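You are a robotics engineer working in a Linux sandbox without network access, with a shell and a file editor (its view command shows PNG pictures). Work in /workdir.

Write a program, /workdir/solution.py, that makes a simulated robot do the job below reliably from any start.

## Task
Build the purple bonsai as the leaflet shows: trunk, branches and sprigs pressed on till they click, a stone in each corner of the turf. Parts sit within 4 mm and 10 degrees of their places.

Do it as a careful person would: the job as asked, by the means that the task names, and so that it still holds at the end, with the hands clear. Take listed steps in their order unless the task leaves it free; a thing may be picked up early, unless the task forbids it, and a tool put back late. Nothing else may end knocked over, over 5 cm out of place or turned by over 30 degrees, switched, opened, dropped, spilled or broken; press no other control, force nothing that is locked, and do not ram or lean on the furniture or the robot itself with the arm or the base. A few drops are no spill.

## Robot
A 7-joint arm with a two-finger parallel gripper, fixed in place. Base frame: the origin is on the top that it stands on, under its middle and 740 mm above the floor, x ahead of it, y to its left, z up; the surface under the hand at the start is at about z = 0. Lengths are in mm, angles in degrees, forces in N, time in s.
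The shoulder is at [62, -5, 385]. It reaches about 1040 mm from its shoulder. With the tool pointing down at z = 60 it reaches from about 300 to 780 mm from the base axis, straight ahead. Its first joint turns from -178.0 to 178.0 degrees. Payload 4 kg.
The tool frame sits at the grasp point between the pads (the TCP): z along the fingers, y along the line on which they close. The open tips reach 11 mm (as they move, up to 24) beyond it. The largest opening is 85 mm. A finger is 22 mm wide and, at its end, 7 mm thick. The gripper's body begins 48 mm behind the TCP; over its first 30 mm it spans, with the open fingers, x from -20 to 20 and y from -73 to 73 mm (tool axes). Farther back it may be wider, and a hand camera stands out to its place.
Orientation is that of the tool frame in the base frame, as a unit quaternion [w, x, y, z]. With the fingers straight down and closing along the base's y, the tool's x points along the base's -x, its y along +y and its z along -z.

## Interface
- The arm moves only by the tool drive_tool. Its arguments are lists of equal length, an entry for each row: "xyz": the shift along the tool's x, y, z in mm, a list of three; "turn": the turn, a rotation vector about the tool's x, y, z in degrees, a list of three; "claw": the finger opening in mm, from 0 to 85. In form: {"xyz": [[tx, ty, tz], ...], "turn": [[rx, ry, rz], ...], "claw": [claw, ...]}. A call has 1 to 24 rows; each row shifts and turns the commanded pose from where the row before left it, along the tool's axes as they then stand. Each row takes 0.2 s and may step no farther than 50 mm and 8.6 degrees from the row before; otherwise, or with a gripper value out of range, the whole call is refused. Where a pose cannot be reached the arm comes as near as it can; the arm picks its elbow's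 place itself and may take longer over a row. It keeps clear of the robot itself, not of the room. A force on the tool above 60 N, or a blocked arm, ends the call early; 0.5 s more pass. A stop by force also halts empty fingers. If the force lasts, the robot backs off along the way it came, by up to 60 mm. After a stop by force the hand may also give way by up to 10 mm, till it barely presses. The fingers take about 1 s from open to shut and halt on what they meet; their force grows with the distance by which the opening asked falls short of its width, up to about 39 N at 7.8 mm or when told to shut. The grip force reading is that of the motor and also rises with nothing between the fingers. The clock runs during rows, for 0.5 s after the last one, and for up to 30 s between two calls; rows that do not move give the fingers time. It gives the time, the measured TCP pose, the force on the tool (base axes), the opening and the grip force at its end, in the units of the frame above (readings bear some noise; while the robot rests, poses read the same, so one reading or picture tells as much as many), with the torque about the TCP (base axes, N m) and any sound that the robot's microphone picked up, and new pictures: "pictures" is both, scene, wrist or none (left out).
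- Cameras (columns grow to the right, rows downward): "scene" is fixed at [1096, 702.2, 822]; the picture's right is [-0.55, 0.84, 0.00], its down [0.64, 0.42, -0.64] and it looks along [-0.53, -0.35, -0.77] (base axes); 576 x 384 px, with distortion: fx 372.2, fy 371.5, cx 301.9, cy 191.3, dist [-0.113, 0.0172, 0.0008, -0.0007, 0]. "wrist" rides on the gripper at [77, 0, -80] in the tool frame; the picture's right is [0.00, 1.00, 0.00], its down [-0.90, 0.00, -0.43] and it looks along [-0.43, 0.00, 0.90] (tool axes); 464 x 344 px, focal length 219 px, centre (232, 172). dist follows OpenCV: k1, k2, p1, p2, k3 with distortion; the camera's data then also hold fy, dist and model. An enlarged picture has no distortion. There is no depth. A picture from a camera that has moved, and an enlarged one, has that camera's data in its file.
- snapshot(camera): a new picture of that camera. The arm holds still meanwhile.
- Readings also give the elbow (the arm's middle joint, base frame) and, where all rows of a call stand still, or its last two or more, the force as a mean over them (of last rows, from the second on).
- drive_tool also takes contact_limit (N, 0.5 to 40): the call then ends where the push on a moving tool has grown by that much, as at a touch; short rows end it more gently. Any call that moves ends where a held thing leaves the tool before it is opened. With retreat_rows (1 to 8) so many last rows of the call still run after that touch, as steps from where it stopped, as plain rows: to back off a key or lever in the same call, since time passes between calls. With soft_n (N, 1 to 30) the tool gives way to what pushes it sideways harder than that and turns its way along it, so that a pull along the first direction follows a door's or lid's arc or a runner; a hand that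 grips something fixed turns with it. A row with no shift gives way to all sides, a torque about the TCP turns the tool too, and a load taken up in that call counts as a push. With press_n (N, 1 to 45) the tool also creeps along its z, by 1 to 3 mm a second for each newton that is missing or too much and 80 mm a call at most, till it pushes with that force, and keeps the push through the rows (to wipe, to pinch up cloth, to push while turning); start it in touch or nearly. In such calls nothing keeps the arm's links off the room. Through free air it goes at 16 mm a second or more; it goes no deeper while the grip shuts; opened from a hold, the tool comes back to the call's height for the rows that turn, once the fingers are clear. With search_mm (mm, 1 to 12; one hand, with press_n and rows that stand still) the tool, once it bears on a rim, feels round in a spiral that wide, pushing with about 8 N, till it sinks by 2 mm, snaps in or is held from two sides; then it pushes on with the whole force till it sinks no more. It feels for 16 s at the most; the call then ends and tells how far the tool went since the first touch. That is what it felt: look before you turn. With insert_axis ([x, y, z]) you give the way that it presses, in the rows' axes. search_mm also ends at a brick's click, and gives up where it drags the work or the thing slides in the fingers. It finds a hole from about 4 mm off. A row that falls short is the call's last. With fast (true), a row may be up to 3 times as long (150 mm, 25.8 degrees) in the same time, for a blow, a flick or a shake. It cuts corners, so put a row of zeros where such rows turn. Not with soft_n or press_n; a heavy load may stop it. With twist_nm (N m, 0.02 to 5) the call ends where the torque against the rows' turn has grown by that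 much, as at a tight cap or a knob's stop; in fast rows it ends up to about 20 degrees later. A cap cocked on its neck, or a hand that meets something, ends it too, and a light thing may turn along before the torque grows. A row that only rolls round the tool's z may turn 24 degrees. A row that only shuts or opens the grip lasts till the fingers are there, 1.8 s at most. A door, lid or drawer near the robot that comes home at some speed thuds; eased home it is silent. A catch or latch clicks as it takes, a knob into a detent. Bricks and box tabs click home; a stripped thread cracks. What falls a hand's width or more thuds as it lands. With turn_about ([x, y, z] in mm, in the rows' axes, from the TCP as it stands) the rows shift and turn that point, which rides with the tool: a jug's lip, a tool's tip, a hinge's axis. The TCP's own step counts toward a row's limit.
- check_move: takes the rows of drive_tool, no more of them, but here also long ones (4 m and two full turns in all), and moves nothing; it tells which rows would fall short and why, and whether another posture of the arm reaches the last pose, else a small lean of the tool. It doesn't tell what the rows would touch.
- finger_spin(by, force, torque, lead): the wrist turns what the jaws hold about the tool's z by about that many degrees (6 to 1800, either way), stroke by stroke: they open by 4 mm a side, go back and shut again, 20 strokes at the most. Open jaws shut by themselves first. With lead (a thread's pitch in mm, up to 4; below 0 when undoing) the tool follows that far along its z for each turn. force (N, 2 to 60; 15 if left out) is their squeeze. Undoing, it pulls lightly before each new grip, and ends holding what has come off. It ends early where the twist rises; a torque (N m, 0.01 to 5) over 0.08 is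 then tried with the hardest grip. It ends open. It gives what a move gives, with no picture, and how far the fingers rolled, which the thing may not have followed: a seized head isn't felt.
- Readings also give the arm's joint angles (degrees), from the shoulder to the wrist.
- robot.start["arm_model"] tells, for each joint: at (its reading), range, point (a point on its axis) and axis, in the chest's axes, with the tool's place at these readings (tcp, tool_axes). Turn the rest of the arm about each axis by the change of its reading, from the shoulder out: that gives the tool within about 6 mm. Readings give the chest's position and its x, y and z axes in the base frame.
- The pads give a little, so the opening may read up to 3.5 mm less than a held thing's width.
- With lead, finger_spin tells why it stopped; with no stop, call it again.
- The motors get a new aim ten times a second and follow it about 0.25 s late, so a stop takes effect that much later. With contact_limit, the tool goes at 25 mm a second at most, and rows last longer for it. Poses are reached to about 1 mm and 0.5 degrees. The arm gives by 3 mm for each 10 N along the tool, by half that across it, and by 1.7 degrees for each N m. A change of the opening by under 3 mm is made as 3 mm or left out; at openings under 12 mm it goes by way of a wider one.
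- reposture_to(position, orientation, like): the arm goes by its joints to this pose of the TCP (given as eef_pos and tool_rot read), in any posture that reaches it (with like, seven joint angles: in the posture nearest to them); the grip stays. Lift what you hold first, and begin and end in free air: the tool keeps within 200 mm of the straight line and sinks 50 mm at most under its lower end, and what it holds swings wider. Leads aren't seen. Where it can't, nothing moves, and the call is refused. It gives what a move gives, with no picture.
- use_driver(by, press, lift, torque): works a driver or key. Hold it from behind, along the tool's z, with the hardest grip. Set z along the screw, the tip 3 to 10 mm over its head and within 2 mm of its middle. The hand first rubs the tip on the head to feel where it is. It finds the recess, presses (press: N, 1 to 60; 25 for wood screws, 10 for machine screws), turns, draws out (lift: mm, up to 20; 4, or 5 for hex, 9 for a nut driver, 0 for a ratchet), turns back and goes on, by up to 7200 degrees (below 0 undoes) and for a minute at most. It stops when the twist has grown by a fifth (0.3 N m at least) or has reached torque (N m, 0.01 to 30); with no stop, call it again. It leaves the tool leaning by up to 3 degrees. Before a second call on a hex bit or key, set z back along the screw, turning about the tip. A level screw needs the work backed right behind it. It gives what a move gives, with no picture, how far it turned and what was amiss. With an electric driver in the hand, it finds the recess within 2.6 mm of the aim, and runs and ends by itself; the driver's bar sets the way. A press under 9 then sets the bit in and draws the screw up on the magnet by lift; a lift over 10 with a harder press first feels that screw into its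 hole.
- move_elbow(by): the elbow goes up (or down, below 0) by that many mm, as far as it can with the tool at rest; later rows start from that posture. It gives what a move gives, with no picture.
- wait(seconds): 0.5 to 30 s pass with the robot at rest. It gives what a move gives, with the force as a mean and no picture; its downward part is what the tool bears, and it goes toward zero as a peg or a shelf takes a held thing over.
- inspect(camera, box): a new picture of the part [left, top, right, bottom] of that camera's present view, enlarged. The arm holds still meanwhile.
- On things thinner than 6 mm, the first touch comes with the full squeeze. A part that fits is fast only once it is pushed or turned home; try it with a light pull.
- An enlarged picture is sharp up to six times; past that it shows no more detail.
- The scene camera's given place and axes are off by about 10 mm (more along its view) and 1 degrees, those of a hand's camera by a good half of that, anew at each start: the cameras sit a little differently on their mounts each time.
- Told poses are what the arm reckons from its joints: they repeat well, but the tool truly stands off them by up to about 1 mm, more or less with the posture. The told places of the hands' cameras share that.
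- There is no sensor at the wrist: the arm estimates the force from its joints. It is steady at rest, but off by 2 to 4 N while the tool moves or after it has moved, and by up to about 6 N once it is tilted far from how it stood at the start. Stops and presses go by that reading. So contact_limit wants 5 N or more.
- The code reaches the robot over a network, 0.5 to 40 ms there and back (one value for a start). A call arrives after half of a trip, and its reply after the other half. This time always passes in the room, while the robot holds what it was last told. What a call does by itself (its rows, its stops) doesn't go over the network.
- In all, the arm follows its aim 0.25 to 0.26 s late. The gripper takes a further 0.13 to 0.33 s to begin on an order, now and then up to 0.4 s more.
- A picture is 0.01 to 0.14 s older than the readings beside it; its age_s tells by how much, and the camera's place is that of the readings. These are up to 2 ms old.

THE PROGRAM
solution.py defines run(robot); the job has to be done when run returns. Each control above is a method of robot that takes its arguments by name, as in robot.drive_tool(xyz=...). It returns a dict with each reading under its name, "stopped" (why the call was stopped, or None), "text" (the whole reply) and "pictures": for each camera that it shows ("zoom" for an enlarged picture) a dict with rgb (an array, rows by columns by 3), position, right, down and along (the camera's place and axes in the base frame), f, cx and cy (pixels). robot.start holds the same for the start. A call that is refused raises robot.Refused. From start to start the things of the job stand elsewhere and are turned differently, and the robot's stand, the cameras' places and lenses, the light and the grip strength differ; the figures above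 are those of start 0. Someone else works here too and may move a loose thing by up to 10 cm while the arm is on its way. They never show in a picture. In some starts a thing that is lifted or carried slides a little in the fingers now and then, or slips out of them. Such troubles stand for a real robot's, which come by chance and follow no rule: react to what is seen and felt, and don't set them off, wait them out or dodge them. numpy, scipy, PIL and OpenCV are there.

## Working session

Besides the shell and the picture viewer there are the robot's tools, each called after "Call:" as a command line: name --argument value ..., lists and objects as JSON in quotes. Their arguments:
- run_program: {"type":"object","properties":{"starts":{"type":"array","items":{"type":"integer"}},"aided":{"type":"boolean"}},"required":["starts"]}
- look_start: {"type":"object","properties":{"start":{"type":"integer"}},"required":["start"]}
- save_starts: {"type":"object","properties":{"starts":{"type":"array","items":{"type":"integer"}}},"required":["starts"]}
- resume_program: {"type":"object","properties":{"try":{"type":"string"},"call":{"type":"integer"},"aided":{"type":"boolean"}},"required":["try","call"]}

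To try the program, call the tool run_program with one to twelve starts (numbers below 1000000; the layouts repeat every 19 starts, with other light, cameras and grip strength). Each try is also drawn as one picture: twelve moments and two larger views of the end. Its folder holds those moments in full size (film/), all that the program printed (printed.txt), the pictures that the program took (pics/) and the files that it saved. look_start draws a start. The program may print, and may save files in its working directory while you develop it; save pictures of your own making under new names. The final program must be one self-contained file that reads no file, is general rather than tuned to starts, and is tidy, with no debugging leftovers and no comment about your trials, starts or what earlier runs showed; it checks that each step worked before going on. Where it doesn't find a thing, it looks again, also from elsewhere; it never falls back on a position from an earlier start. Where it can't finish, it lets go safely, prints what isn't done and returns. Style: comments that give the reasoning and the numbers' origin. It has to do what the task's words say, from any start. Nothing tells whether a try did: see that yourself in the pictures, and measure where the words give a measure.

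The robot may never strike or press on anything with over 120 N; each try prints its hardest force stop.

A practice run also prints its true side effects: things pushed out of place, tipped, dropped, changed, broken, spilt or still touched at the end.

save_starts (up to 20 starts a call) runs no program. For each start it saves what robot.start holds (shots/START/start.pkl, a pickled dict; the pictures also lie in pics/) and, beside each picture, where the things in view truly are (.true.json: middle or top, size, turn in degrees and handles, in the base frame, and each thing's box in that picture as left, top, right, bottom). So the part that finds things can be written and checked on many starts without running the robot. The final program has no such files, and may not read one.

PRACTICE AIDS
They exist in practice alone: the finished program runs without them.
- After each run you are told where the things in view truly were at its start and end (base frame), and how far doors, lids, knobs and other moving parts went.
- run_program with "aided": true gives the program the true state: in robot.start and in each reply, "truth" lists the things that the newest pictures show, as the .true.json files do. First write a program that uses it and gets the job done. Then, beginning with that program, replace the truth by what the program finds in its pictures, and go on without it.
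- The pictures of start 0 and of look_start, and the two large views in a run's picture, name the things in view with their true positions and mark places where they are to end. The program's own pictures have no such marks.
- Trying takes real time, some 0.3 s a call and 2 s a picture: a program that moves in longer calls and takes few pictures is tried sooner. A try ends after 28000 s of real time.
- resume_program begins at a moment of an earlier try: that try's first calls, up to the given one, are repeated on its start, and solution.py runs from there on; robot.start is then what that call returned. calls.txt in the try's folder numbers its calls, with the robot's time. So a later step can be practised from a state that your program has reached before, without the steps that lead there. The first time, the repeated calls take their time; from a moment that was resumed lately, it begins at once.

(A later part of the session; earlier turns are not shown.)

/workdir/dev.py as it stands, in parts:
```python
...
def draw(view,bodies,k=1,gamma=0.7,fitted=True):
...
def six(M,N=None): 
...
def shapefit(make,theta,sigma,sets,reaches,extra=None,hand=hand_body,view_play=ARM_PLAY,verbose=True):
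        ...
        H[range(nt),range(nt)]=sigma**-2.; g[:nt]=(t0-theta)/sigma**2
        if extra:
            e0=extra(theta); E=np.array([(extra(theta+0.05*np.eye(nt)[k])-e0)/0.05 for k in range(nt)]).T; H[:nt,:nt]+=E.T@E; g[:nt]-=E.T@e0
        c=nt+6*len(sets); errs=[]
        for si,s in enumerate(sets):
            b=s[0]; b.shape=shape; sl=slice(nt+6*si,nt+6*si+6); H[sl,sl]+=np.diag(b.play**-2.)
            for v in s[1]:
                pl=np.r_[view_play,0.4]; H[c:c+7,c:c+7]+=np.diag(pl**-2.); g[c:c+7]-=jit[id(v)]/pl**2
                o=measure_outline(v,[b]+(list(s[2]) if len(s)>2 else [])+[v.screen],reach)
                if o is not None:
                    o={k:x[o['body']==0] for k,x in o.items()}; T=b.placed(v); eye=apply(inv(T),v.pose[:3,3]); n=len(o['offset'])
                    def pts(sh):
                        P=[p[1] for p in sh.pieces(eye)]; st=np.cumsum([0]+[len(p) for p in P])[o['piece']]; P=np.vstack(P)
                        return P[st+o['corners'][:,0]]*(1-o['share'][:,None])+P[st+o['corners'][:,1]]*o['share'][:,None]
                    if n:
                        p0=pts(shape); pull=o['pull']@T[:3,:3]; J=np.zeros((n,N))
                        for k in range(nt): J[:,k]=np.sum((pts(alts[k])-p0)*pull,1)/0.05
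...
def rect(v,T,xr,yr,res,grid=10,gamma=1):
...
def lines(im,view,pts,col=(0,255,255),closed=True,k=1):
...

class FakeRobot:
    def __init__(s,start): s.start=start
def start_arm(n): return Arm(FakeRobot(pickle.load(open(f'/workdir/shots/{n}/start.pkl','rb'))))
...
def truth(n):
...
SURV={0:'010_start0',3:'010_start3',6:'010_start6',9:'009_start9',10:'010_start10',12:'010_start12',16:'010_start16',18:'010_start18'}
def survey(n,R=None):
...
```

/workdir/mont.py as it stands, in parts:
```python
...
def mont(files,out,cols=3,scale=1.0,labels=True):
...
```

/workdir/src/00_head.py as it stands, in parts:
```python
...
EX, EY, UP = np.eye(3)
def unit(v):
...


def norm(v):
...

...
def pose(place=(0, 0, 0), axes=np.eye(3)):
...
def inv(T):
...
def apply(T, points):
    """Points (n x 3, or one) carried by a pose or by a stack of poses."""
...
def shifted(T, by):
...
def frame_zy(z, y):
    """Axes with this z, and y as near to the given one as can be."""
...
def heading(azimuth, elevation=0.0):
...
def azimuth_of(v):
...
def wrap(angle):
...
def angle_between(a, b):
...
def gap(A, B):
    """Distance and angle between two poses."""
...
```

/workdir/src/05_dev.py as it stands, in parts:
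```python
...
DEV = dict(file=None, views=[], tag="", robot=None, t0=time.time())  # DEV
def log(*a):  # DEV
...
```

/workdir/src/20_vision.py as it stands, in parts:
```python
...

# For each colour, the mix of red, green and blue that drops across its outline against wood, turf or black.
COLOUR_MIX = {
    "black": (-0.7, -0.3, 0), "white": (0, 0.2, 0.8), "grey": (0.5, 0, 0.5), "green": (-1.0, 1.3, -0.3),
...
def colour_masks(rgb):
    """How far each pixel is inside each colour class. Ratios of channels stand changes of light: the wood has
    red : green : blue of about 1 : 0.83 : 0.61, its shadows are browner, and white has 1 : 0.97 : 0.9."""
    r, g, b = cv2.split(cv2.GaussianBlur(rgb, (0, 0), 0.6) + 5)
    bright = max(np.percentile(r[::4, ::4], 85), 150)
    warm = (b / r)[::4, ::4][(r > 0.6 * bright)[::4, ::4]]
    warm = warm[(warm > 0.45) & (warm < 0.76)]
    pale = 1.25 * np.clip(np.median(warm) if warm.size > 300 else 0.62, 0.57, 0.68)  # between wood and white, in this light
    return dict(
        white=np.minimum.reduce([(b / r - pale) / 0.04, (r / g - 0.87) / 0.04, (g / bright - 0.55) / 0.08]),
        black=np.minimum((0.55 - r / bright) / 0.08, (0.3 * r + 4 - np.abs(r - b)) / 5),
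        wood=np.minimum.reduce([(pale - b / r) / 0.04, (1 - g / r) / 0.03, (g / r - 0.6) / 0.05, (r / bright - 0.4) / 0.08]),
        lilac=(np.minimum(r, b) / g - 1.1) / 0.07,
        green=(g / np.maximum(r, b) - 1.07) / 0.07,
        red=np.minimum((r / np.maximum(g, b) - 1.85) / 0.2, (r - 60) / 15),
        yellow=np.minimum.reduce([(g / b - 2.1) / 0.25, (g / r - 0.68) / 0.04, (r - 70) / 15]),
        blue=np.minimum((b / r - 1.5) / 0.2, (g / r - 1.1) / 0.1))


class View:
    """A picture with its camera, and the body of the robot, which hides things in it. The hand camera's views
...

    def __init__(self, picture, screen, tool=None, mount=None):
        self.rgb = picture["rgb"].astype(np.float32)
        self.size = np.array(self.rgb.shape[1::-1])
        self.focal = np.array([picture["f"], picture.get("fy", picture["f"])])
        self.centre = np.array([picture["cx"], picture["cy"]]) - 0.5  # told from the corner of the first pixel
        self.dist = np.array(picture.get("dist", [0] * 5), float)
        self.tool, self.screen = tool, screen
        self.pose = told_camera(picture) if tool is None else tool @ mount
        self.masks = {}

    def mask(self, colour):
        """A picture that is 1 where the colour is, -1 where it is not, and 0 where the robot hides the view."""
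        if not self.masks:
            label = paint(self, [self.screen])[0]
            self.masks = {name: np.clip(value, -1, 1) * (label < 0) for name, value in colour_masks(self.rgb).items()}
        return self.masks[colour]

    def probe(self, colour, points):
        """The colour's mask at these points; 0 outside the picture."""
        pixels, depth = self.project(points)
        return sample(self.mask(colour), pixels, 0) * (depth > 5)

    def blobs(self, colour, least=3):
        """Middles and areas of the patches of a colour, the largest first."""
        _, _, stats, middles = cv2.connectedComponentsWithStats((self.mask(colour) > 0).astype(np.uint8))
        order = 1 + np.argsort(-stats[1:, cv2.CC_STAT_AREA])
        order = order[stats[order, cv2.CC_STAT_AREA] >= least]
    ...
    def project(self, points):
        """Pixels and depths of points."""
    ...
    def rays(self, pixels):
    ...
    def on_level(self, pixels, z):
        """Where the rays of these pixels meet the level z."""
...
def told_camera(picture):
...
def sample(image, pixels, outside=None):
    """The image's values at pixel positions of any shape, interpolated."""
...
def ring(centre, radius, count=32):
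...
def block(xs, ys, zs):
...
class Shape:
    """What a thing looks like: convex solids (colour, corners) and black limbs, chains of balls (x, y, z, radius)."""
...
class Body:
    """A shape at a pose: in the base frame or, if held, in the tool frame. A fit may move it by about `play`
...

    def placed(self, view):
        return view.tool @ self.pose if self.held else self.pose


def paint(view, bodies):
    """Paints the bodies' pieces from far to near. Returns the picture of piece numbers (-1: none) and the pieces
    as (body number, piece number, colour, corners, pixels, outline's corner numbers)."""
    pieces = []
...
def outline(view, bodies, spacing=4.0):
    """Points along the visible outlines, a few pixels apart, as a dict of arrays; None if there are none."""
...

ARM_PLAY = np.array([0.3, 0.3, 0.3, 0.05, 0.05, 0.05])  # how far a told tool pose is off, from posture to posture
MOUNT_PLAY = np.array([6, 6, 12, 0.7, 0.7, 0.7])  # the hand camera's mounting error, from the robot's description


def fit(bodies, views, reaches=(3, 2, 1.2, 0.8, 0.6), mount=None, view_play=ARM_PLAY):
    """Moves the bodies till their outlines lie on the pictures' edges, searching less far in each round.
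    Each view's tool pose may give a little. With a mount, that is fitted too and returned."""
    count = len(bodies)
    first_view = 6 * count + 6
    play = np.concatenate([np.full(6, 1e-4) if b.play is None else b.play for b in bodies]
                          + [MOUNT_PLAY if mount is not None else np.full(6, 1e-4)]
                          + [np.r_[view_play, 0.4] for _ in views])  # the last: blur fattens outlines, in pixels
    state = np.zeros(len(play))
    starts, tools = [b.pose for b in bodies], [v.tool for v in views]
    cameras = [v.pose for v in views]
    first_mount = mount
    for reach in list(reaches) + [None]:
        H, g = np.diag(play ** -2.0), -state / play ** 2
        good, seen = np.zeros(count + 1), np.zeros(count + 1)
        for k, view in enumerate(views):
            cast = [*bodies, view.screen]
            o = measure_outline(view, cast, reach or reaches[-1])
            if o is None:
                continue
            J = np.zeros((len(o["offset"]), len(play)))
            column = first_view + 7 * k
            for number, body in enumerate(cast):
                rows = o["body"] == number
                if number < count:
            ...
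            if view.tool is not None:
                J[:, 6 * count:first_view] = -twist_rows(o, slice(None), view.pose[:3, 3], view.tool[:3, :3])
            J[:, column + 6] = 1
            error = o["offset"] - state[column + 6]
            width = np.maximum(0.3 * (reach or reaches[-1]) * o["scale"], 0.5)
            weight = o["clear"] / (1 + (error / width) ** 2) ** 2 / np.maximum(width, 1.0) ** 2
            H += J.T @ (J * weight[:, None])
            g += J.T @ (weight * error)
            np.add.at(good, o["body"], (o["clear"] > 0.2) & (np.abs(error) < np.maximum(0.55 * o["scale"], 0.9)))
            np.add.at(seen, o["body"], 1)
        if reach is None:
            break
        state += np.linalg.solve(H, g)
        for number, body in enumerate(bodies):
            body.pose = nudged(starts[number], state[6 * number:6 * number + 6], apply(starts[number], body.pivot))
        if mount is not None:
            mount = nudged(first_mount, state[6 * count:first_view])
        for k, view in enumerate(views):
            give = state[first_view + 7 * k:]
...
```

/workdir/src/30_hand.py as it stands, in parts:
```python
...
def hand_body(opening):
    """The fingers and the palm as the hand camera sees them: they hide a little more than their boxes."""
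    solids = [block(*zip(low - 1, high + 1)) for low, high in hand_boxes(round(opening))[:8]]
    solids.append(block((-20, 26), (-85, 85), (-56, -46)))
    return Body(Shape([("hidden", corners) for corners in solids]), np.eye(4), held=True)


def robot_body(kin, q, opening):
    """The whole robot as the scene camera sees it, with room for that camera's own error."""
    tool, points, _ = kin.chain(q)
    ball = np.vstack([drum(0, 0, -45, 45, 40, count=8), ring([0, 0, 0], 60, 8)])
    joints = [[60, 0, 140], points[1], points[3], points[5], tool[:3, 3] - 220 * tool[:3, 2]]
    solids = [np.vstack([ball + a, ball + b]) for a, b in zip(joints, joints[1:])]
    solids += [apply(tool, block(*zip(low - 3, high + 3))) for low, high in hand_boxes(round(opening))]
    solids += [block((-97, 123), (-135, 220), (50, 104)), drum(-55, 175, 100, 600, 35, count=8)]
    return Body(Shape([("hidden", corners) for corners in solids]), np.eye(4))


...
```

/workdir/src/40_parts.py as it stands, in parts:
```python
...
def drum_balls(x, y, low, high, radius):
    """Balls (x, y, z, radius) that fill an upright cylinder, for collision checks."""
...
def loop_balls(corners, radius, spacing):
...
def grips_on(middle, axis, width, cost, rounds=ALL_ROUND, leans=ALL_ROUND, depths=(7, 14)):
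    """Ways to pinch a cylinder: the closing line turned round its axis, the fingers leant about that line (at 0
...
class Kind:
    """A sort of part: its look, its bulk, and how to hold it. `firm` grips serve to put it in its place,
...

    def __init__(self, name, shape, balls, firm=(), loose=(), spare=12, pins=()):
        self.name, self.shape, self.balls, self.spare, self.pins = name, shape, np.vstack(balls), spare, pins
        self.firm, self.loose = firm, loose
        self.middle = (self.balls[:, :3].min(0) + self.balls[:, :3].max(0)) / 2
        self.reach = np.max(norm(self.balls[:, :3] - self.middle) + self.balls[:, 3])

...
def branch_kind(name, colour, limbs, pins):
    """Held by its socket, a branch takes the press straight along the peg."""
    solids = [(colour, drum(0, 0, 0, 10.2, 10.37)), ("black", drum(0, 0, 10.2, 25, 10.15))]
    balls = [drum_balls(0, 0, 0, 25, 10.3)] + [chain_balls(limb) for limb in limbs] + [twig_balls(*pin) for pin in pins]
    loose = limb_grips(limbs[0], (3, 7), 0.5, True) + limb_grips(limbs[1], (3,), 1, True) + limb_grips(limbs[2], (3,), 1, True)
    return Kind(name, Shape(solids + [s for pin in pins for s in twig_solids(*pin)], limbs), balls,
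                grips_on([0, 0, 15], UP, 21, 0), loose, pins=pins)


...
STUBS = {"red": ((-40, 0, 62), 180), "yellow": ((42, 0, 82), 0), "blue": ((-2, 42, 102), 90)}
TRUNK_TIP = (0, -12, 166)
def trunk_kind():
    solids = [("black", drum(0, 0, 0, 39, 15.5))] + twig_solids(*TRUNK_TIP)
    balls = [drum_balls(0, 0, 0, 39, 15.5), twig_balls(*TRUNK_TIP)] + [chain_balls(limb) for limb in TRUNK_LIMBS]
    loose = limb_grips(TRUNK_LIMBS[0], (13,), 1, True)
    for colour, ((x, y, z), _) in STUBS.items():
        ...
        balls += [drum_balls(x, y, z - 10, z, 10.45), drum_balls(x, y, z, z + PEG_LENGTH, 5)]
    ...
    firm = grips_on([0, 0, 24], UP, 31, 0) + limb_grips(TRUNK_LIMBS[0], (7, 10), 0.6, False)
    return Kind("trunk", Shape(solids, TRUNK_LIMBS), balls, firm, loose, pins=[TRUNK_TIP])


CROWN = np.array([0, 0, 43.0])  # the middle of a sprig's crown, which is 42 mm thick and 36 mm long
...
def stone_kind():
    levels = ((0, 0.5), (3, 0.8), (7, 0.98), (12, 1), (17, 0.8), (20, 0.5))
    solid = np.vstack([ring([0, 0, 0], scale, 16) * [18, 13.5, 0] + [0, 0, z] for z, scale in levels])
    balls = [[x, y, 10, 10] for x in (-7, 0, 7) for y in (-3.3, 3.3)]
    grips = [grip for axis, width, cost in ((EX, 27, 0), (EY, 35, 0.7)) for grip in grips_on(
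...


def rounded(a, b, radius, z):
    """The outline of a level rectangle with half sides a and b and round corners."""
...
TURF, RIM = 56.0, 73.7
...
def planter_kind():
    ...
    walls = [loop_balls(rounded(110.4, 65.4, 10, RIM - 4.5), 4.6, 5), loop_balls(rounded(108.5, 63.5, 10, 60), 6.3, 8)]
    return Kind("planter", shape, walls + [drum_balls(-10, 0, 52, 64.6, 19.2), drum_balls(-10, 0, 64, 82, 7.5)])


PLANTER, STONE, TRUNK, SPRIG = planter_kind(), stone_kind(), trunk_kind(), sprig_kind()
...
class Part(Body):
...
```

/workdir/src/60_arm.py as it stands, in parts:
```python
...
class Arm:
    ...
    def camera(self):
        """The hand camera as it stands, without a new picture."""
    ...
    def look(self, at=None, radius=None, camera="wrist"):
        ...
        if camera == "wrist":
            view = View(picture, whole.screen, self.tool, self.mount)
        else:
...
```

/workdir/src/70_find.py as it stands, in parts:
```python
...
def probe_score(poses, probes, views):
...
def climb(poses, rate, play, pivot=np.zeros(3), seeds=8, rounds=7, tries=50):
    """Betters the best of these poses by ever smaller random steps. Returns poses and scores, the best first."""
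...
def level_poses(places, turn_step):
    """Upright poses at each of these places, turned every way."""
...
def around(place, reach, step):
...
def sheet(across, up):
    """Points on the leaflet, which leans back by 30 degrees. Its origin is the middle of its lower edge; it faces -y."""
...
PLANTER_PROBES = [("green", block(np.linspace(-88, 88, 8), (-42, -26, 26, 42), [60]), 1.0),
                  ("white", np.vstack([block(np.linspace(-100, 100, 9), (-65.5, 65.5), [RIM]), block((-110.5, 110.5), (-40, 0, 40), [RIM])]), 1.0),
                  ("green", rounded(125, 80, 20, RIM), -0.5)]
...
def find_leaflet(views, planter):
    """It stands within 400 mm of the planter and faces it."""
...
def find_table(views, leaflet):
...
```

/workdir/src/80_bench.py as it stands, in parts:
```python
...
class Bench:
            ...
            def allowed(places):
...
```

```bash
cd /workdir && python3 - <<'E'
s=open('src/20_vision.py').read()
s=s.replace('''        lilac=(np.minimum(r, b) / g - 1.1) / 0.07,
''','''        lilac=(np.minimum(r, b) / g - 1.1) / 0.07,
        purple=(np.minimum(r, b) / g - 1.55) / 0.15,
        stem=np.minimum(np.minimum(r, b) / g - 1.08, 1.6 - np.minimum(r, b) / g) / 0.07,
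        pallor=b / r * np.clip(r / bright / 0.6, 0, 1),  # not a class: stones are paler than the table, boards less pale
''')
s=s.replace('''    def probe(self, colour, points):
        """The colour's mask at these points; 0 outside the picture."""
        pixels, depth = self.project(points)
        return sample(self.mask(colour), pixels, 0) * (depth > 5)
''','''    def probe(self, colour, points, leeway=0):
        """The colour's mask at these points; 0 outside the picture. With leeway, it falls off over so many mm."""
        pixels, depth = self.project(points)
        if not leeway:
            return sample(self.mask(colour), pixels, 0) * (depth > 5)
        if (colour, "distance") not in self.masks:
            self.masks[colour, "distance"] = cv2.distanceTransform((self.mask(colour) <= 0).astype(np.uint8), cv2.DIST_L2, 3)
        miss = sample(self.masks[colour, "distance"], pixels) * depth / self.focal[0]
        return np.maximum(1 - 2 * miss / leeway, -1) * self.probe("open", points)
''')
s=s.replace('''            self.masks = {name: np.clip(value, -1, 1) * (label < 0) for name, value in colour_masks(self.rgb).items()}
''','''            self.masks = {name: np.clip(value, -1, 1) * (label < 0) for name, value in colour_masks(self.rgb).items()}
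            self.masks["open"] = (label < 0).astype(np.float32)
''')
s=s.replace("view_play=ARM_PLAY):","):").replace("mount=None, ):","mount=None):").replace("[np.r_[view_play, 0.4] for _ in views]","[np.r_[view.play, 0.4] for view in views]")
s=s.replace('''        self.masks = {}

''','''        self.play = SCENE_PLAY if tool is None else ARM_PLAY
        self.masks = {}

''',1)
s=s.replace('''ARM_PLAY = np.array([0.3, 0.3, 0.3, 0.05, 0.05, 0.05])  # how far a told tool pose is off, from posture to posture
MOUNT_PLAY = np.array([6, 6, 12, 0.7, 0.7, 0.7])  # the hand camera's mounting error, from the robot's description


''','')
s=s.replace('''
# For each colour, the mix''','''MOUNT_PLAY = np.array([6, 6, 12, 0.7, 0.7, 0.7])  # its mounting error, from the same source
ARM_PLAY = np.array([0.3, 0.3, 0.3, 0.05, 0.05, 0.05])  # how far a told tool pose is off, from posture to posture
SCENE_PLAY = np.array([1, 1, 1, 0.1, 0.1, 0.1])  # the same for the scene camera, once it is calibrated

# For each colour, the mix''')
open('src/20_vision.py','w').write(s)

s=open('src/40_parts.py').read()
s=s.replace('''    def __init__(self, name, shape, balls, firm=(), loose=(), spare=12, pins=()):
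        self.name, self.shape, self.balls, self.spare, self.pins = name, shape, np.vstack(balls), spare, pins
        self.firm, self.loose = firm, loose
''','''    def __init__(self, name, shape, balls, firm=(), loose=(), spare=12, pins=(), core=None, collars=()):
        self.name, self.shape, self.balls, self.spare, self.pins = name, shape, np.vstack(balls), spare, pins
        self.firm, self.loose, self.core, self.collars = firm, loose, core, dict(collars)
''')
s=s.replace("grips_on([0, 0, 15], UP, 21, 0), loose, pins=pins)","grips_on([0, 0, 15], UP, 21, 0), loose, pins=pins, collars={colour: (0, 0, 5)})")
s=s.replace("balls, firm, loose, pins=[TRUNK_TIP])","balls, firm, loose, pins=[TRUNK_TIP],\n                collars={colour: top - 4 * UP for colour, (top, _) in STUBS.items()})")
a=s.index("    levels = ((0, 0.5)"); b=s.index("    balls = [[x, y, 10, 10]")
s=s[:a]+'''    girth = np.array([(-17.6, -1, 0), (-14.8, 8.5, 0), (-9, 11.2, 0), (0, 12.8, 0), (8.5, 13, 0), (14.8, 10, 0), (17.8, 3.7, 0),
                      (18, -3.7, 0), (15.3, -9.8, 0), (8.5, -13.2, 0), (0, -13.8, 0), (-7.5, -12.8, 0)])
    solid = np.vstack([scale * girth + z * UP for z, scale in ((0.5, 0.55), (5, 0.9), (11, 1), (16.5, 0.82), (20, 0.46))])
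'''+s[b:]
s=s.replace('''drum_balls(-10, 0, 64, 82, 7.5)])
''','''drum_balls(-10, 0, 64, 82, 7.5)],
                core=block((-108, 108), (-63, 63), (0, TURF - 1)))


def board_kind(name, a, b, pegs, radius):
    """A board 14 mm thick with half sides a and b, and pegs 13 mm high. Its edges are faint, hence 2 mm more bulk."""
    core = block((-a, a), (-b, b), (0, BOARD_TOP))
    balls = [loop_balls(block((5 - a, a - 5), (5 - b, b - 5), [7])[[0, 1, 3, 2]], 7, 6)]
    balls += [[[x, y, z, radius] for z in (17, 23)] for x, y in pegs]
    return Kind(name, Shape([]), balls, pins=[(x, y, BOARD_TOP + 4) for x, y in pegs], core=core)


BOARD_TOP = 14.0
BOARDS = [board_kind("sprig board", 101, 136, block((-75, 0, 75), (-112.5, -37.5, 37.5, 112.5), [0])[:, :2], 4),
          board_kind("branch board", 116, 152, [(-85, 90), (60, 80), (25, 0), (-35, -110)], 8)]
''')
open('src/40_parts.py','w').write(s)
E
cat > src/72_find_parts.py <<'E'
def pallor_step(view, inner, outer, full):
    """How much paler the outer points look than the inner ones, from -1 to 1."""
    seen = (view.probe("open", inner) > 0.99) & (view.probe("open", outer) > 0.99)
    return np.clip((view.probe("pallor", outer) - view.probe("pallor", inner)) / full, -1, 1) * seen


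def find_board(kind, views, places):
    """A board is told from the table by its slightly warmer colour, and its two ends by the steel pegs."""
    a, b = kind.core[-1, :2]
    ticks = np.linspace(-0.9, 0.9, 10)
    edge = np.vstack([block((-a, a), b * ticks, [BOARD_TOP]), block(a * ticks, (-b, b), [BOARD_TOP])])
    outward = np.where(np.abs(edge) >= [a, b, 99], np.sign(edge), 0)

    def rate(T, steps):
        score = 0
        for step in steps:
            inner, outer = apply(T, edge - step * outward), apply(T, edge + step * outward)
            for view in views:
                wooden = (view.probe("pallor", inner) > 0.3) & (view.probe("pallor", outer) > 0.3)
                score += (pallor_step(view, inner, outer, 0.06) * wooden).mean(-1) / len(steps) / len(views)
        return score

    poses = level_poses(places, 10)
    poses = climb(poses[poses[:, 1, 0] >= 0], lambda T: rate(T, [14]), np.array([10, 10, 0, 0, 0, 4]), seeds=24, rounds=3, tries=30)[0]
    poses, scores = climb(poses, lambda T: rate(T, [3, 8]), np.array([6, 6, 0, 0, 0, 2]))
    ends = poses[0] @ level_poses([0, 0, 0], 180)
    pegs = apply(ends, np.array(kind.pins))
    steely = sum(view.probe("white", pegs, 8) + view.probe("black", pegs, 8) for view in views).sum(-1)
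    log(kind.name, poses[0, :2, 3], "score %.2f" % scores[0], steely)  # DEV
    return Part(kind, ends[steely.argmax()]) if scores[0] > 0.08 else None


def pick_peaks(points, votes, views, radius, need):
    """The points that most views vote for (views x points). Each one that is taken explains the votes along its rays."""
    peaks = []
    while True:
        total = np.where((votes > 0.4).sum(0) >= need, votes.sum(0), -np.inf)
        if not len(total) or total.max() < 0.6 * need:
            return peaks
        peak = points[total.argmax()]
        peaks.append(peak)
        for row, view in zip(votes, views):
            behind = norm(np.cross(points - peak, unit(peak - view.pose[:3, 3]))) < radius
            row[behind] = np.minimum(row[behind], 0)
        votes[:, norm(points - peak) < 1.2 * radius] = -1


def facing(view, points, radius, count):
    """Round each point, a ring that faces the camera."""
    axes = frame_zy(points - view.pose[:3, 3], view.pose[:3, 1])
    return points[:, None] + ring([0, 0, 0], radius, count) @ np.swapaxes(axes, 1, 2)


def crown_votes(view, points):
    inside = np.concatenate([facing(view, points, 8, 4), facing(view, points, 18, 12)], 1)
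    return view.probe("lilac", inside).mean(-1) - 0.25 * (1 + view.probe("purple", facing(view, points, 29, 12))).mean(-1)


STEM_PROBES = np.vstack([ring([0, 0, z], 3, 4) for z in (3, 8, 13)])


def find_sprigs(views, places, heights=(21, 35, 57)):
    """Crowns first (lying on the table, on a board, or standing on a pin), then the way each stem points."""
    points = (places[:, None] + np.outer(heights, UP)).reshape(-1, 3)
    points = points[sum(view.probe("lilac", points) > 0 for view in views) >= min(2, len(views))]
    votes = np.array([crown_votes(view, points) * view.probe("open", points) for view in views]).reshape(len(views), -1)
    return [pose_sprig(views, crown) for crown in pick_peaks(points, votes, views, 27, min(2, len(views)))]


def pose_sprig(views, crown):
    def rate(T):
        stem = apply(T, STEM_PROBES)
        score = -0.3 * np.maximum(4 - stem[..., 2].min(-1), 0) - 0.3 * np.maximum(16 - apply(T, CROWN)[:, 2], 0)
        for view in views:
            beyond = view.probe("stem", apply(T, ring([0, 0, -7], 3, 4))).mean(-1)
            score += 2 * crown_votes(view, apply(T, CROWN)) + (view.probe("lilac", stem) + view.probe("stem", stem)).mean(-1) - 0.3 * beyond
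        return score

    axes = frame_zy(np.vstack([heading(np.arange(0, 360, 10), e) for e in (-35, 0, 35)] + [UP, -UP]), unit([0.31, 0.83, 0.47]))
    poses = climb(pose(crown - axes @ CROWN, axes), rate, np.array([3, 3, 4, 10, 10, 10]), CROWN, seeds=6, tries=40)[0]
    return Part(SPRIG, poses[0], (2, 2, 2, 6, 6, 6))


def stone_votes(view, points):
    inner, outer = facing(view, points, 6.5, 10), facing(view, points, 23, 10)
    return np.minimum(-pallor_step(view, inner, outer, 0.1).mean(-1), view.probe("white", inner).mean(-1))


def find_stones(views, places, heights=(10, 24)):
    points = (places[:, None] + np.outer(heights, UP)).reshape(-1, 3)
    points = points[sum(view.probe("white", points) > 0 for view in views) >= min(2, len(views))]
    votes = np.array([stone_votes(view, points) for view in views]).reshape(len(views), -1)
    return [pose_stone(views, middle - 10 * UP) for middle in pick_peaks(points, votes, views, 20, min(2, len(views)))]


def pose_stone(views, foot, turn_step=60):
    stones = [Part(STONE, T, (4, 4, 1, 0.5, 0.5, 25)) for T in level_poses(foot, turn_step)]
    for stone in stones:
        fit([stone], views, (5, 3, 2, 1))
    return max(stones, key=lambda stone: stone.match)


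@lru_cache(None)
def probes_of(kind):
    black = np.vstack([limb[::2, :3] for limb in kind.shape.limbs] + [[0, 0, 16], [0, 0, 22]])
    return [("black", black, 2.0), ("green", np.array(kind.pins) + 6 * UP, 0.35 * len(kind.pins)),
            *((colour, np.array([middle], float), 0.5) for colour, middle in kind.collars.items())]


ANY_TURN = Rotation.random(2500, random_state=0).as_matrix()


def find_collars(views, colour, allowed):
    """Places where the views agree on this colour."""
    points = np.vstack([view.on_level(view.blobs(colour)[0][:6], z) for view in views for z in range(8, 100, 6)])
    points = points[allowed(points)]
    votes = np.array([np.maximum(view.probe(colour, points, 12), -0.2) for view in views]).reshape(len(views), -1)
    return pick_peaks(points, votes, views, 16, min(2, len(views)))[:4]


def find_black_part(kind, views, allowed):
    """Hangs the part on each patch of its collars' colours, turned every way, and fits the best poses."""

    def rate(T, leeway):
        lowest = (apply(T, kind.balls[::4, :3])[..., 2] - kind.balls[::4, 3]).min(-1)
        score = sum(weight * view.probe(colour, apply(T, points), leeway + 9 * (colour in kind.collars)).mean(-1)
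                    for view in views for colour, points, weight in probes_of(kind))
        return score / len(views) - 0.04 * np.maximum(np.abs(lowest - 7) - 7 - leeway / 2, 0)

    poses = [pose(place - ANY_TURN @ middle, ANY_TURN) for colour, middle in kind.collars.items()
             for place in find_collars(views, colour, allowed)]
    if not poses:
        return None
    poses = climb(np.vstack(poses), lambda T: rate(T, 22), np.array([5, 5, 5, 8, 8, 8]), kind.middle, seeds=30, rounds=4, tries=30)[0]
    poses, scores = climb(poses, lambda T: rate(T, 5), np.array([3, 3, 3, 4, 4, 4]), kind.middle, seeds=12, rounds=6, tries=40)
    parts = []
    for T in poses:
        if len(parts) < 3 and all(gap(T, other.start)[1] > 15 for other in parts):
            parts.append(Part(kind, T))
            parts[-1].start = T
            fit(parts[-1:], views, (5, 4, 3, 2, 1.2, 0.8))
    ranks = [rate(part.pose[None], 5)[0] + 2 * part.match for part in parts]
    log(kind.name, "scores", scores[:3], "ranks", np.array(ranks), "match", [round(p.match, 2) for p in parts])  # DEV
    part = parts[np.argmax(ranks)]
    return part if part.match > 0.35 else None


E
cat > tmp/t7.py <<'E'
import sys; sys.path.insert(0,'/workdir')
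from dev import *
ims=[]
for n in SURV:
    B,V=survey(n); t0=time.time(); tab=B['table']
    near=[v for v in V if v.tag=='near']; far=[v for v in V if v.tag=='far']
    bs=[find_board(BOARDS[0],near,apply(tab,block(np.arange(100,500,16),np.arange(100,400,16),[0]))),find_board(BOARDS[1],far,apply(tab,block(np.arange(-550,-150,16),np.arange(100,400,16),[0])))]
    print(n,[None if b is None else (apply(inv(tab),b.pose[:3,3]).round(),round(azimuth_of((inv(tab)@b.pose)[:3,0]))) for b in bs],'%.1fs'%(time.time()-t0))
    if n in (0,3,10,16):
        for b,vs in zip(bs,(near,far)):
            im=np.median([rect(v,shifted(b.pose,14*UP),(-140,140),(-170,170),0.9,0) for v in vs],0).astype(np.uint8)
            a,c=b.kind.core[-1,:2]; f=lambda x,y:(int((x+140)/.9),int((170-y)/.9))
            cv2.rectangle(im,f(-a,c),f(a,-c),(255,0,0),1)
            for x,y,z in b.kind.pins: cv2.circle(im,f(x,y),9,(255,0,0),1)
            ims.append(im)
mont(ims[::2]+ims[1::2],'tmp/m.png',4,1)
E
python3 tmp/t7.py
```

```text
0 [(array([257., 227.,   0.]), 1), (array([-386.,  281.,    0.]), 9)] 0.8s
3 [(array([211., 231.,   0.]), 5), (array([-313.,  251.,    0.]), 10)] 0.8s
6 [(array([338., 201.,   0.]), 180), (array([-298.,  210.,    0.]), -10)] 0.8s
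9 [(array([352., 210.,   0.]), 180), (array([-331.,  324.,    0.]), -12)] 0.8s
10 [(array([271., 237.,   0.]), 0), (array([-330.,  201.,    0.]), 4)] 0.8s
12 [(array([298., 188.,   0.]), -1), (array([-338.,  183.,    0.]), -12)] 0.8s
16 [(array([333., 208.,   0.]), 174), (array([-326.,  166.,    0.]), -4)] 0.8s
18 [(array([307., 196.,   0.]), -180), (array([-302.,  226.,    0.]), -9)] 0.8s
```

View /workdir/tmp/m.png

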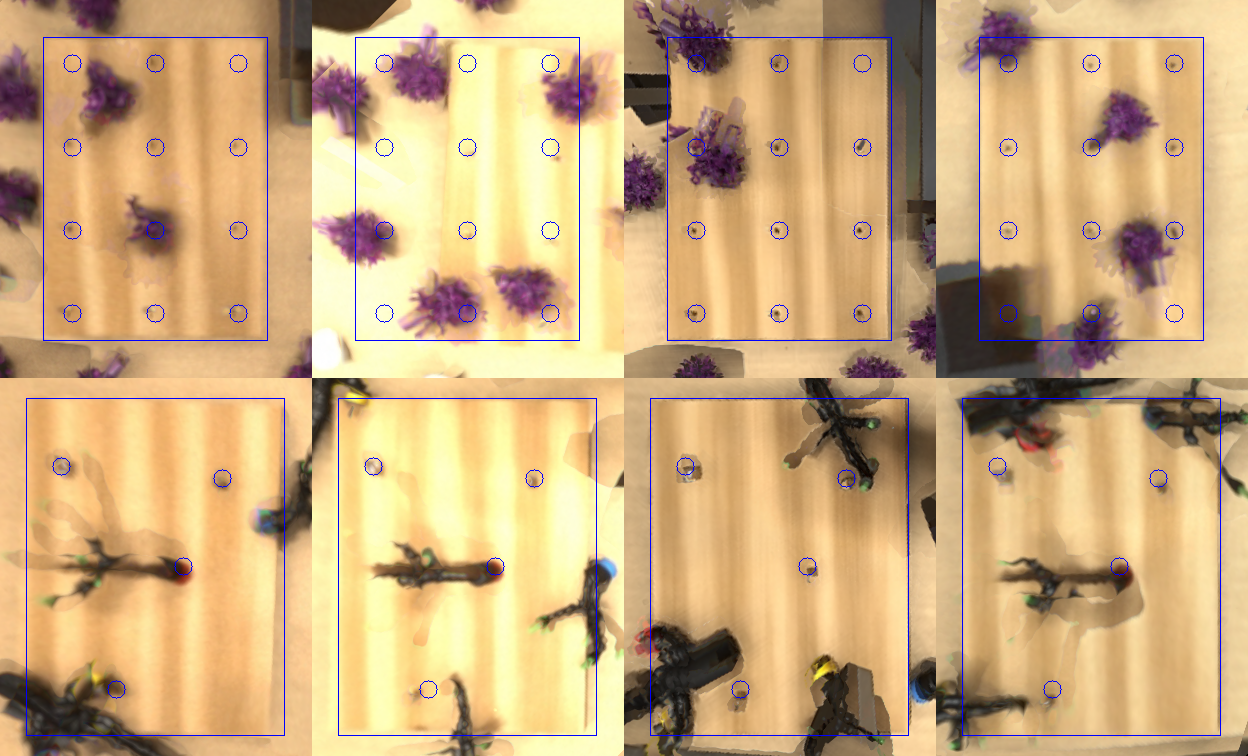

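```bash
cd /workdir && cat > tmp/t8.py <<'E'
import sys; sys.path.insert(0,'/workdir')
from dev import *
B,V=survey(3); tab=B['table']; ims=[]
X,Y=np.meshgrid(np.arange(50,550,1.6),np.arange(430,-10,-1.6)); P=apply(tab,np.stack([X,Y,0*X+14],-1).reshape(-1,3))
for n in (3,0):
  B,V=survey(n); tab=B['table']; P=apply(tab,np.stack([X,Y,0*X+14],-1).reshape(-1,3))
  for v in [v for v in V if v.tag=='near']+[[v for v in V if v.tag=='scenefar'][1]]:
    p=v.probe('pallor',P).reshape(X.shape); m=np.median(p[p>.3]); ims.append(cv2.cvtColor(np.clip((p-m)*900+128,0,255).astype(np.uint8),8))
mont(ims,'tmp/m.png',4,1)
E
python3 tmp/t8.py
```

```text
(no output)
```

View /workdir/tmp/m.png

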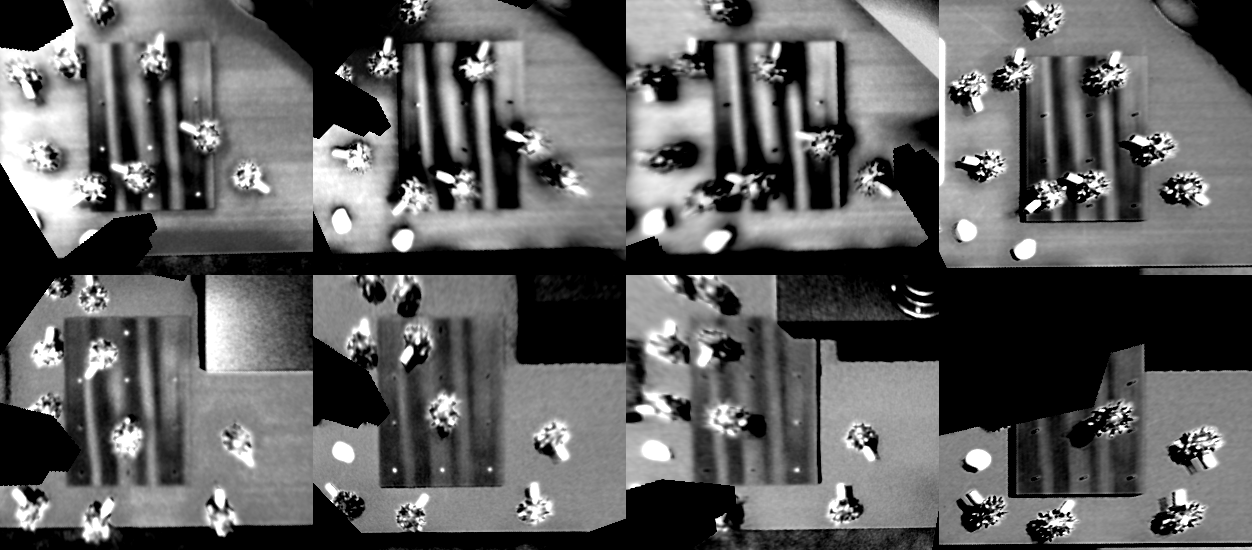

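```bash
cd /workdir && python3 - <<'E'
s=open('src/72_find_parts.py').read()
s=s.replace('''wooden = (view.probe("pallor", inner) > 0.3) & (view.probe("pallor", outer) > 0.3)''','''wooden = np.all([np.abs(view.probe("pallor", points) - 0.62) < 0.3 for points in (inner, outer)], 0)''')
s=s.replace("rate(T, [14])","rate(T, [12, 26, 45])").replace("rate(T, [3, 8])","rate(T, [3, 7, 14, 30])")
open('src/72_find_parts.py','w').write(s)
s=open('src/40_parts.py').read()
s=s.replace('''board_kind("sprig board", 101, 136,''','''board_kind("sprig board", 100, 135,''').replace('''116, 152, [(-85, 90), (60, 80), (25, 0), (-35, -110)]''','''115, 150, [(-84, 90), (61, 78), (27, -3), (-37, -115)]''')
open('src/40_parts.py','w').write(s)
E
sed -i 's/^mont.*//' tmp/t7.py; python3 tmp/t7.py
cat > tmp/t9.py <<'E'
import sys; sys.path.insert(0,'/workdir')
from dev import *
for n in SURV:
    B,V=survey(n); tab=B['table']; TT=truth(n)
    views=[v for v in V if v.tag in ('near','far')]+[v for v in V if v.tag=='cal'][:1]
    places=apply(tab,block(np.arange(-640,660,7),np.arange(-10,640,7),[0]))
    lp=apply(inv(B['planter']),places); ll=apply(inv(B['leaflet']),places)
    places=places[((np.abs(lp[:,0])>118)|(np.abs(lp[:,1])>73))&((np.abs(ll[:,0])>215)|(ll[:,1]<-5))]
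    t0=time.time(); S=find_sprigs(views,places); t1=time.time(); ST=find_stones(views,places); t2=time.time()
    out=[]
    for p in S:
        c=apply(p.pose,[0,0,30]); t=min([t for t in TT if 'sprig' in t['name']],key=lambda t:norm(c-t['centre'])); d=norm(c-t['centre'])
        out.append('%.0f/%.0f'%(d,angle_between(p.pose[:3,2],UP)-t['tilt']) if d<25 else '(%d %d %d t%d)'%(*c,angle_between(p.pose[:3,2],UP)))
    print(n,len(S),' '.join(out),'%.1fs'%(t1-t0)); out=[]
    for p in ST:
        c=apply(p.pose,[0,0,10]); t=min([t for t in TT if 'stone' in t['name']],key=lambda t:norm(c-t['centre'])); d=norm(c-t['centre'])
        out.append('%.1f/%.0f/m%.2f'%(d,wrap(azimuth_of(p.pose[:3,0])-t['yaw']),p.match) if d<25 else '(%d %d %d m%.2f)'%(*c,p.match))
    print('   stones',' '.join(out),'%.1fs'%(t2-t1))
E
python3 tmp/t9.py
```

```text
0 [(array([250., 227.,   0.]), -180), (array([-389.,  281.,    0.]), 7)] 2.0s
3 [(array([276., 239.,   0.]), 4), (array([-346.,  243.,    0.]), 12)] 1.8s
6 [(array([338., 203.,   0.]), 0), (array([-297.,  211.,    0.]), -10)] 1.8s
9 [(array([349., 206.,   0.]), 1), (array([-333.,  325.,    0.]), -12)] 1.8s
10 [(array([274., 237.,   0.]), -2), (array([-328.,  204.,    0.]), 5)] 1.9s
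12 [(array([298., 189.,   0.]), 179), (array([-339.,  187.,    0.]), -12)] 1.8s
16 [(array([331., 207.,   0.]), -5), (array([-327.,  167.,    0.]), -4)] 1.8s
18 [(array([306., 197.,   0.]), 180), (array([-300.,  227.,    0.]), -9)] 1.8s
0 8 2/-1 (261 208 33 t99) 1/2 3/5 1/-0 2/8 (273 102 23 t83) 6/-1 0.4s
   stones 2.0/-144/m0.40 14.4/-173/m0.27 2.0/-146/m0.38 5.0/-112/m0.29 (737 7 24 m0.15) 0.7s
3 8 2/4 1/2 1/5 2/1 (310 112 32 t97) (272 -156 21 t84) (272 -16 34 t86) 13/67 0.4s
   stones 16.2/11/m0.40 2.6/1/m0.44 (663 -374 23 m0.09) 4.9/83/m0.49 8.3/-89/m0.45 0.7s
6 7 (506 156 19 t97) 3/7 1/2 3/7 4/6 4/10 3/8 0.4s
   stones 3.7/9/m0.41 1.2/18/m0.60 14.1/56/m0.26 0.4s
9 8 2/-2 3/3 4/15 2/-1 2/7 1/3 4/-11 (195 448 22 t85) 0.4s
   stones 6.0/-135/m0.24 (272 30 9 m0.16) (382 36 24 m0.30) 0.4s
10 9 2/4 (293 47 34 t95) (266 147 34 t94) 2/14 3/4 (75 298 19 t96) 1/5 9/60 11/41 0.5s
   stones (734 -54 10 m0.13) 2.0/-6/m0.52 1.0/-160/m0.74 6.0/-102/m0.38 (575 225 23 m0.22) 0.7s
12 7 (242 145 32 t95) 3/-6 (229 448 21 t76) 1/-2 3/8 3/1 4/-3 0.4s
   stones 0.6/3/m0.62 2.2/-10/m0.60 6.5/-160/m0.27 (314 22 23 m0.12) 8.3/94/m0.38 (480 144 10 m0.21) (421 24 24 m0.37) (530 25 24 m0.31) 1.1s
16 8 2/3 (370 278 19 t96) 3/6 1/2 3/-1 (359 198 17 t95) 6/6 (415 399 20 t86) 0.4s
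   stones 3.8/-162/m0.62 2.8/9/m0.63 3.5/-157/m0.30 0.7/1/m0.47 (257 20 9 m0.33) (356 24 24 m0.23) (610 164 10 m0.16) (481 22 24 m0.19) 1.1s
18 7 2/5 1/6 (81 244 34 t103) 3/12 (161 225 19 t98) 5/-9 (-184 389 26 t89) 0.4s
   stones (224 164 10 m0.10) 3.1/-22/m0.46 4.8/49/m0.38 0.4s
```

```bash
cd /workdir && python3 - <<'E'
s=open('src/20_vision.py').read()
a=s.index('    def __init__(self, picture, screen'); b=s.index('    def probe(self')
s=s[:a]+'''    def __init__(self, picture, screen, tool=None, mount=None):
        self.rgb = picture["rgb"].astype(np.float32)
        self.size = np.array(self.rgb.shape[1::-1])
        self.focal = np.array([picture["f"], picture.get("fy", picture["f"])])
        self.centre = np.array([picture["cx"], picture["cy"]]) - 0.5  # told from the corner of the first pixel
        self.dist = np.array(picture.get("dist", [0] * 5), float)
        self.tool, self.screens = tool, [screen]
        self.pose = told_camera(picture) if tool is None else tool @ mount
        self.play = SCENE_PLAY if tool is None else ARM_PLAY
        self.masks = {}

    def behind(self, screens):
        """The same view with more things in it that only hide others."""
        view = copy(self)
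        view.screens, view.masks = self.screens + screens, {}
        return view

    def mask(self, colour):
        """A picture that is 1 where the colour is, -1 where it is not, and 0 where the view is hidden."""
        if not self.masks:
            free = (paint(self, self.screens)[0] < 0).astype(np.float32)
            self.masks = {name: np.clip(value, -1, 1) * free for name, value in colour_masks(self.rgb).items()}
            self.masks["open"] = free
        return self.masks[colour]

'''+s[b:]
s=s.replace("cast = [*bodies, view.screen]","cast = bodies + view.screens")
s=s.replace('''            np.add.at(good, o["body"], (o["clear"] > 0.2) & (np.abs(error) < np.maximum(0.55 * o["scale"], 0.9)))
            np.add.at(seen, o["body"], 1)
''','''            np.add.at(good, o["body"], (o["clear"] > 0.2) & (np.abs(error) < np.maximum(0.55 * o["scale"], 0.9)))
            np.add.at(seen, o["body"], 1)
''')
s=s.replace("good, seen = np.zeros(count + 1), np.zeros(count + 1)","good, seen = np.zeros(count), np.zeros(count)")
s=s.replace('''    def placed(self, view):
        return view.tool @ self.pose if self.held else self.pose
''','''    def placed(self, view):
        return view.tool @ self.pose if self.held else self.pose


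def screen_of(solids, at=np.eye(4), held=False):
    return Body(Shape([("hidden", corners) for corners in solids]), at, held=held)
''')
open('src/20_vision.py','w').write(s)
s=open('src/30_hand.py').read()
s=s.replace('''return Body(Shape([("hidden", corners) for corners in solids]), np.eye(4), held=True)''','return screen_of(solids, held=True)').replace('''return Body(Shape([("hidden", corners) for corners in solids]), np.eye(4))''','return screen_of(solids)')
open('src/30_hand.py','w').write(s)
s=open('src/60_arm.py').read()
s=s.replace("View(picture, whole.screen, self.tool, self.mount)","View(picture, hand_body(self.opening), self.tool, self.mount)")
open('src/60_arm.py','w').write(s)
s=open('src/00_head.py').read()
s="from copy import copy\n"+s
open('src/00_head.py','w').write(s)
s=open('dev.py').read()
s=s.replace("+[v.screen]","+v.screens")
open('dev.py','w').write(s)
s=open('src/70_find.py').read()
s+='''def calibrate_scene(view, planter):
    """The scene camera's true pose: first by the planter's coarse place in its picture, then by its outline."""
    seen = climb(planter @ pose(around(np.zeros(3), 60, 15)), lambda T: probe_score(T, PLANTER_PROBES, [view]),
                 np.array([10, 10, 0, 0, 0, 2]))[0][0]
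    view.pose, view.play = shifted(view.pose, (planter - seen)[:3, 3]), np.array([15, 15, 15, 1, 1, 1])
    body = Body(PLANTER.shape, planter)
    fit([body], [view], (12, 8, 5, 3, 2, 1.2, 0.8))
    log("scene match", body.match)  # DEV
    return view.fitted if body.match > 0.4 else None


'''
open('src/70_find.py','w').write(s)
E
cat > tmp/t9.py <<'E'
import sys; sys.path.insert(0,'/workdir')
from dev import *
def prep(n):
    B,V=survey(n)
    sv=[v for v in V if v.tool is None]; old=sv[0].pose; C=calibrate_scene(copy(sv[2]),B['planter'])
    if C is None: print('no scene cal'); C=old
    a=start_arm(n); sv.append(a.scene)
    for v in sv: v.pose=C
    B['leaflet']=find_leaflet([a.scene],B['planter']); B['table']=find_table([a.scene],B['leaflet'])
    scr=[screen_of([np.vstack([rounded(118,73,14,RIM+2),rounded(118,73,14,56),rounded(103,58,14,0)])],B['planter']),screen_of([sheet((-220,220),(-6,316))],B['leaflet'])]
    V=[v.behind(scr) for v in V]
    return B,V,six(C,old)
if __name__=='__main__':
  for n in SURV:
    B,V,d=prep(n); tab=B['table']; TT=truth(n)
    views=[v for v in V if v.tag in ('near','far','cal')]+[v for v in V if v.tool is None][1::2]
    places=apply(tab,block(np.arange(-640,660,7),np.arange(-10,640,7),[0]))
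    lp=apply(inv(B['planter']),places); ll=apply(inv(B['leaflet']),places)
    places=places[((np.abs(lp[:,0])>112)|(np.abs(lp[:,1])>67))&((np.abs(ll[:,0])>215)|(ll[:,1]<-5))]
    t0=time.time(); S=find_sprigs(views,places); t1=time.time(); ST=find_stones(views,places); t2=time.time()
    out=[]
    for p in S:
        c=apply(p.pose,[0,0,30]); t=min([t for t in TT if 'sprig' in t['name']],key=lambda t:norm(c-t['centre'])); d=norm(c-t['centre'])
        out.append('%.0f/%.0f'%(d,angle_between(p.pose[:3,2],UP)-t['tilt']) if d<25 else '(%d %d %d t%d)'%(*c,angle_between(p.pose[:3,2],UP)))
    print(n,len(S),' '.join(out),'%.1fs'%(t1-t0)); out=[]
    for p in ST:
        c=apply(p.pose,[0,0,10]); t=min([t for t in TT if 'stone' in t['name']],key=lambda t:norm(c-t['centre'])); d=norm(c-t['centre'])
        out.append('%.1f/%.0f/m%.2f'%(d,wrap(azimuth_of(p.pose[:3,0])-t['yaw']),p.match) if d<25 else '(%d %d %d m%.2f)'%(*c,p.match))
    print('   stones',' '.join(out),'%.1fs'%(t2-t1),'base',inv(tab)[:2,3].round(),'leaflet',(inv(tab)@B['leaflet'])[:2,3].round())
E
python3 tmp/t9.py
```

```text
no scene cal
0 8 8/-6 (259 207 33 t97) 17/79 1/4 (273 103 22 t87) 4/-1 5/-12 (323 100 32 t133) 0.9s
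   stones 4.8/19/m0.28 9.4/-111/m0.18 1.5/17/m0.46 4.1/32/m0.29 1.5s base [469. 511.] leaflet [-47. 469.]
3 10 2/3 3/10 2/2 2/8 3/9 (309 113 32 t98) (271 -15 34 t89) 3/5 (271 -150 18 t96) 3/8 1.1s
   stones 1.0/2/m0.51 15.0/-173/m0.31 14.1/141/m0.16 14.0/28/m0.13 1.5s base [502. 498.] leaflet [-16. 458.]
6 10 (385 -199 18 t96) (506 157 18 t94) 3/8 1/3 2/4 (319 -156 18 t96) 3/7 6/1 4/6 8/-3 1.1s
   stones 1.4/3/m0.72 5.6/-162/m0.30 1.6/19/m0.60 2.5/5/m0.64 1.5s base [533. 497.] leaflet [-44. 470.]
9 9 4/15 6/6 2/-3 5/0 4/-8 (240 93 20 t94) 3/4 (196 449 16 t92) (109 237 44 t60) 1.0s
   stones 2.1/-133/m0.45 16.0/-163/m0.20 1.1/-127/m0.48 17.5/-27/m0.23 1.4s base [514. 502.] leaflet [ 36. 456.]
10 9 1/8 (292 48 34 t94) 3/4 (265 148 33 t99) 1/6 2/3 3/4 (75 300 19 t103) 1/1 1.0s
   stones 6.2/-2/m0.27 2.6/-163/m0.45 3.2/-172/m0.44 2.0/12/m0.45 1.7s base [490. 400.] leaflet [-41. 451.]
12 10 6/3 3/4 5/-2 2/3 (230 448 20 t74) (240 145 30 t98) 3/6 (414 83 18 t101) 4/7 4/4 1.1s
   stones 1.4/15/m0.69 4.4/177/m0.48 4.8/173/m0.37 1.9/24/m0.45 (303 18 10 m0.14) 1.8s base [524. 491.] leaflet [  2. 463.]
16 10 5/-0 (415 397 17 t91) (372 279 17 t96) 5/0 3/0 4/2 (356 197 18 t95) 4/-6 5/7 8/9 1.1s
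   stones 8.3/-110/m0.33 0.2/173/m0.39 4.1/17/m0.54 2.5/-156/m0.36 1.5s base [523. 499.] leaflet [ 97. 469.]
18 9 2/-0 2/3 3/4 (82 243 39 t90) 2/5 (161 225 19 t96) (-185 390 21 t91) 3/9 3/1 1.0s
   stones 4.4/-12/m0.47 1.4/-156/m0.50 5.0/10/m0.52 4.7/-29/m0.42 1.5s base [521. 446.] leaflet [ 49. 471.]
```

```bash
cd /workdir && cat > tmp/t10.py <<'E'
import sys; sys.path.insert(0,'/workdir'); sys.path.insert(0,'/workdir/tmp')
from t9 import *
n=int(sys.argv[1]); B,V,d=prep(n); tab=B['table']; print(d)
views=[v for v in V if v.tag in ('near','far','cal')]+[v for v in V if v.tool is None][1::2]
places=apply(tab,block(np.arange(-640,660,7),np.arange(-10,640,7),[0]))
lp=apply(inv(B['planter']),places); ll=apply(inv(B['leaflet']),places)
places=places[((np.abs(lp[:,0])>112)|(np.abs(lp[:,1])>67))&((np.abs(ll[:,0])>215)|(ll[:,1]<-5))]
S=find_sprigs(views,places); ST=find_stones(views,places); ims=[]
for v in [views[k] for k in (0,1,3,6,7,8,9,12,13)]:
    im=draw(v,ST,1,1,False); im=(im*(0.6+0.4*v.mask('open'))[...,None]).astype(np.uint8)
    for p in S:
        lines(im,v,apply(p.pose,[[0,0,0],CROWN]),(0,255,0),False); lines(im,v,facing(v,apply(p.pose,CROWN)[None],22,16)[0],(0,255,0))
    ims.append(im[:344,:464] if v.tool is not None else cv2.resize(im,(464,310)))
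mont(ims,'tmp/m.png',3,1)
E
python3 tmp/t10.py 9
```

```text
[-11.31   8.71  -1.13  -0.14  -0.11  -0.6 ]
```

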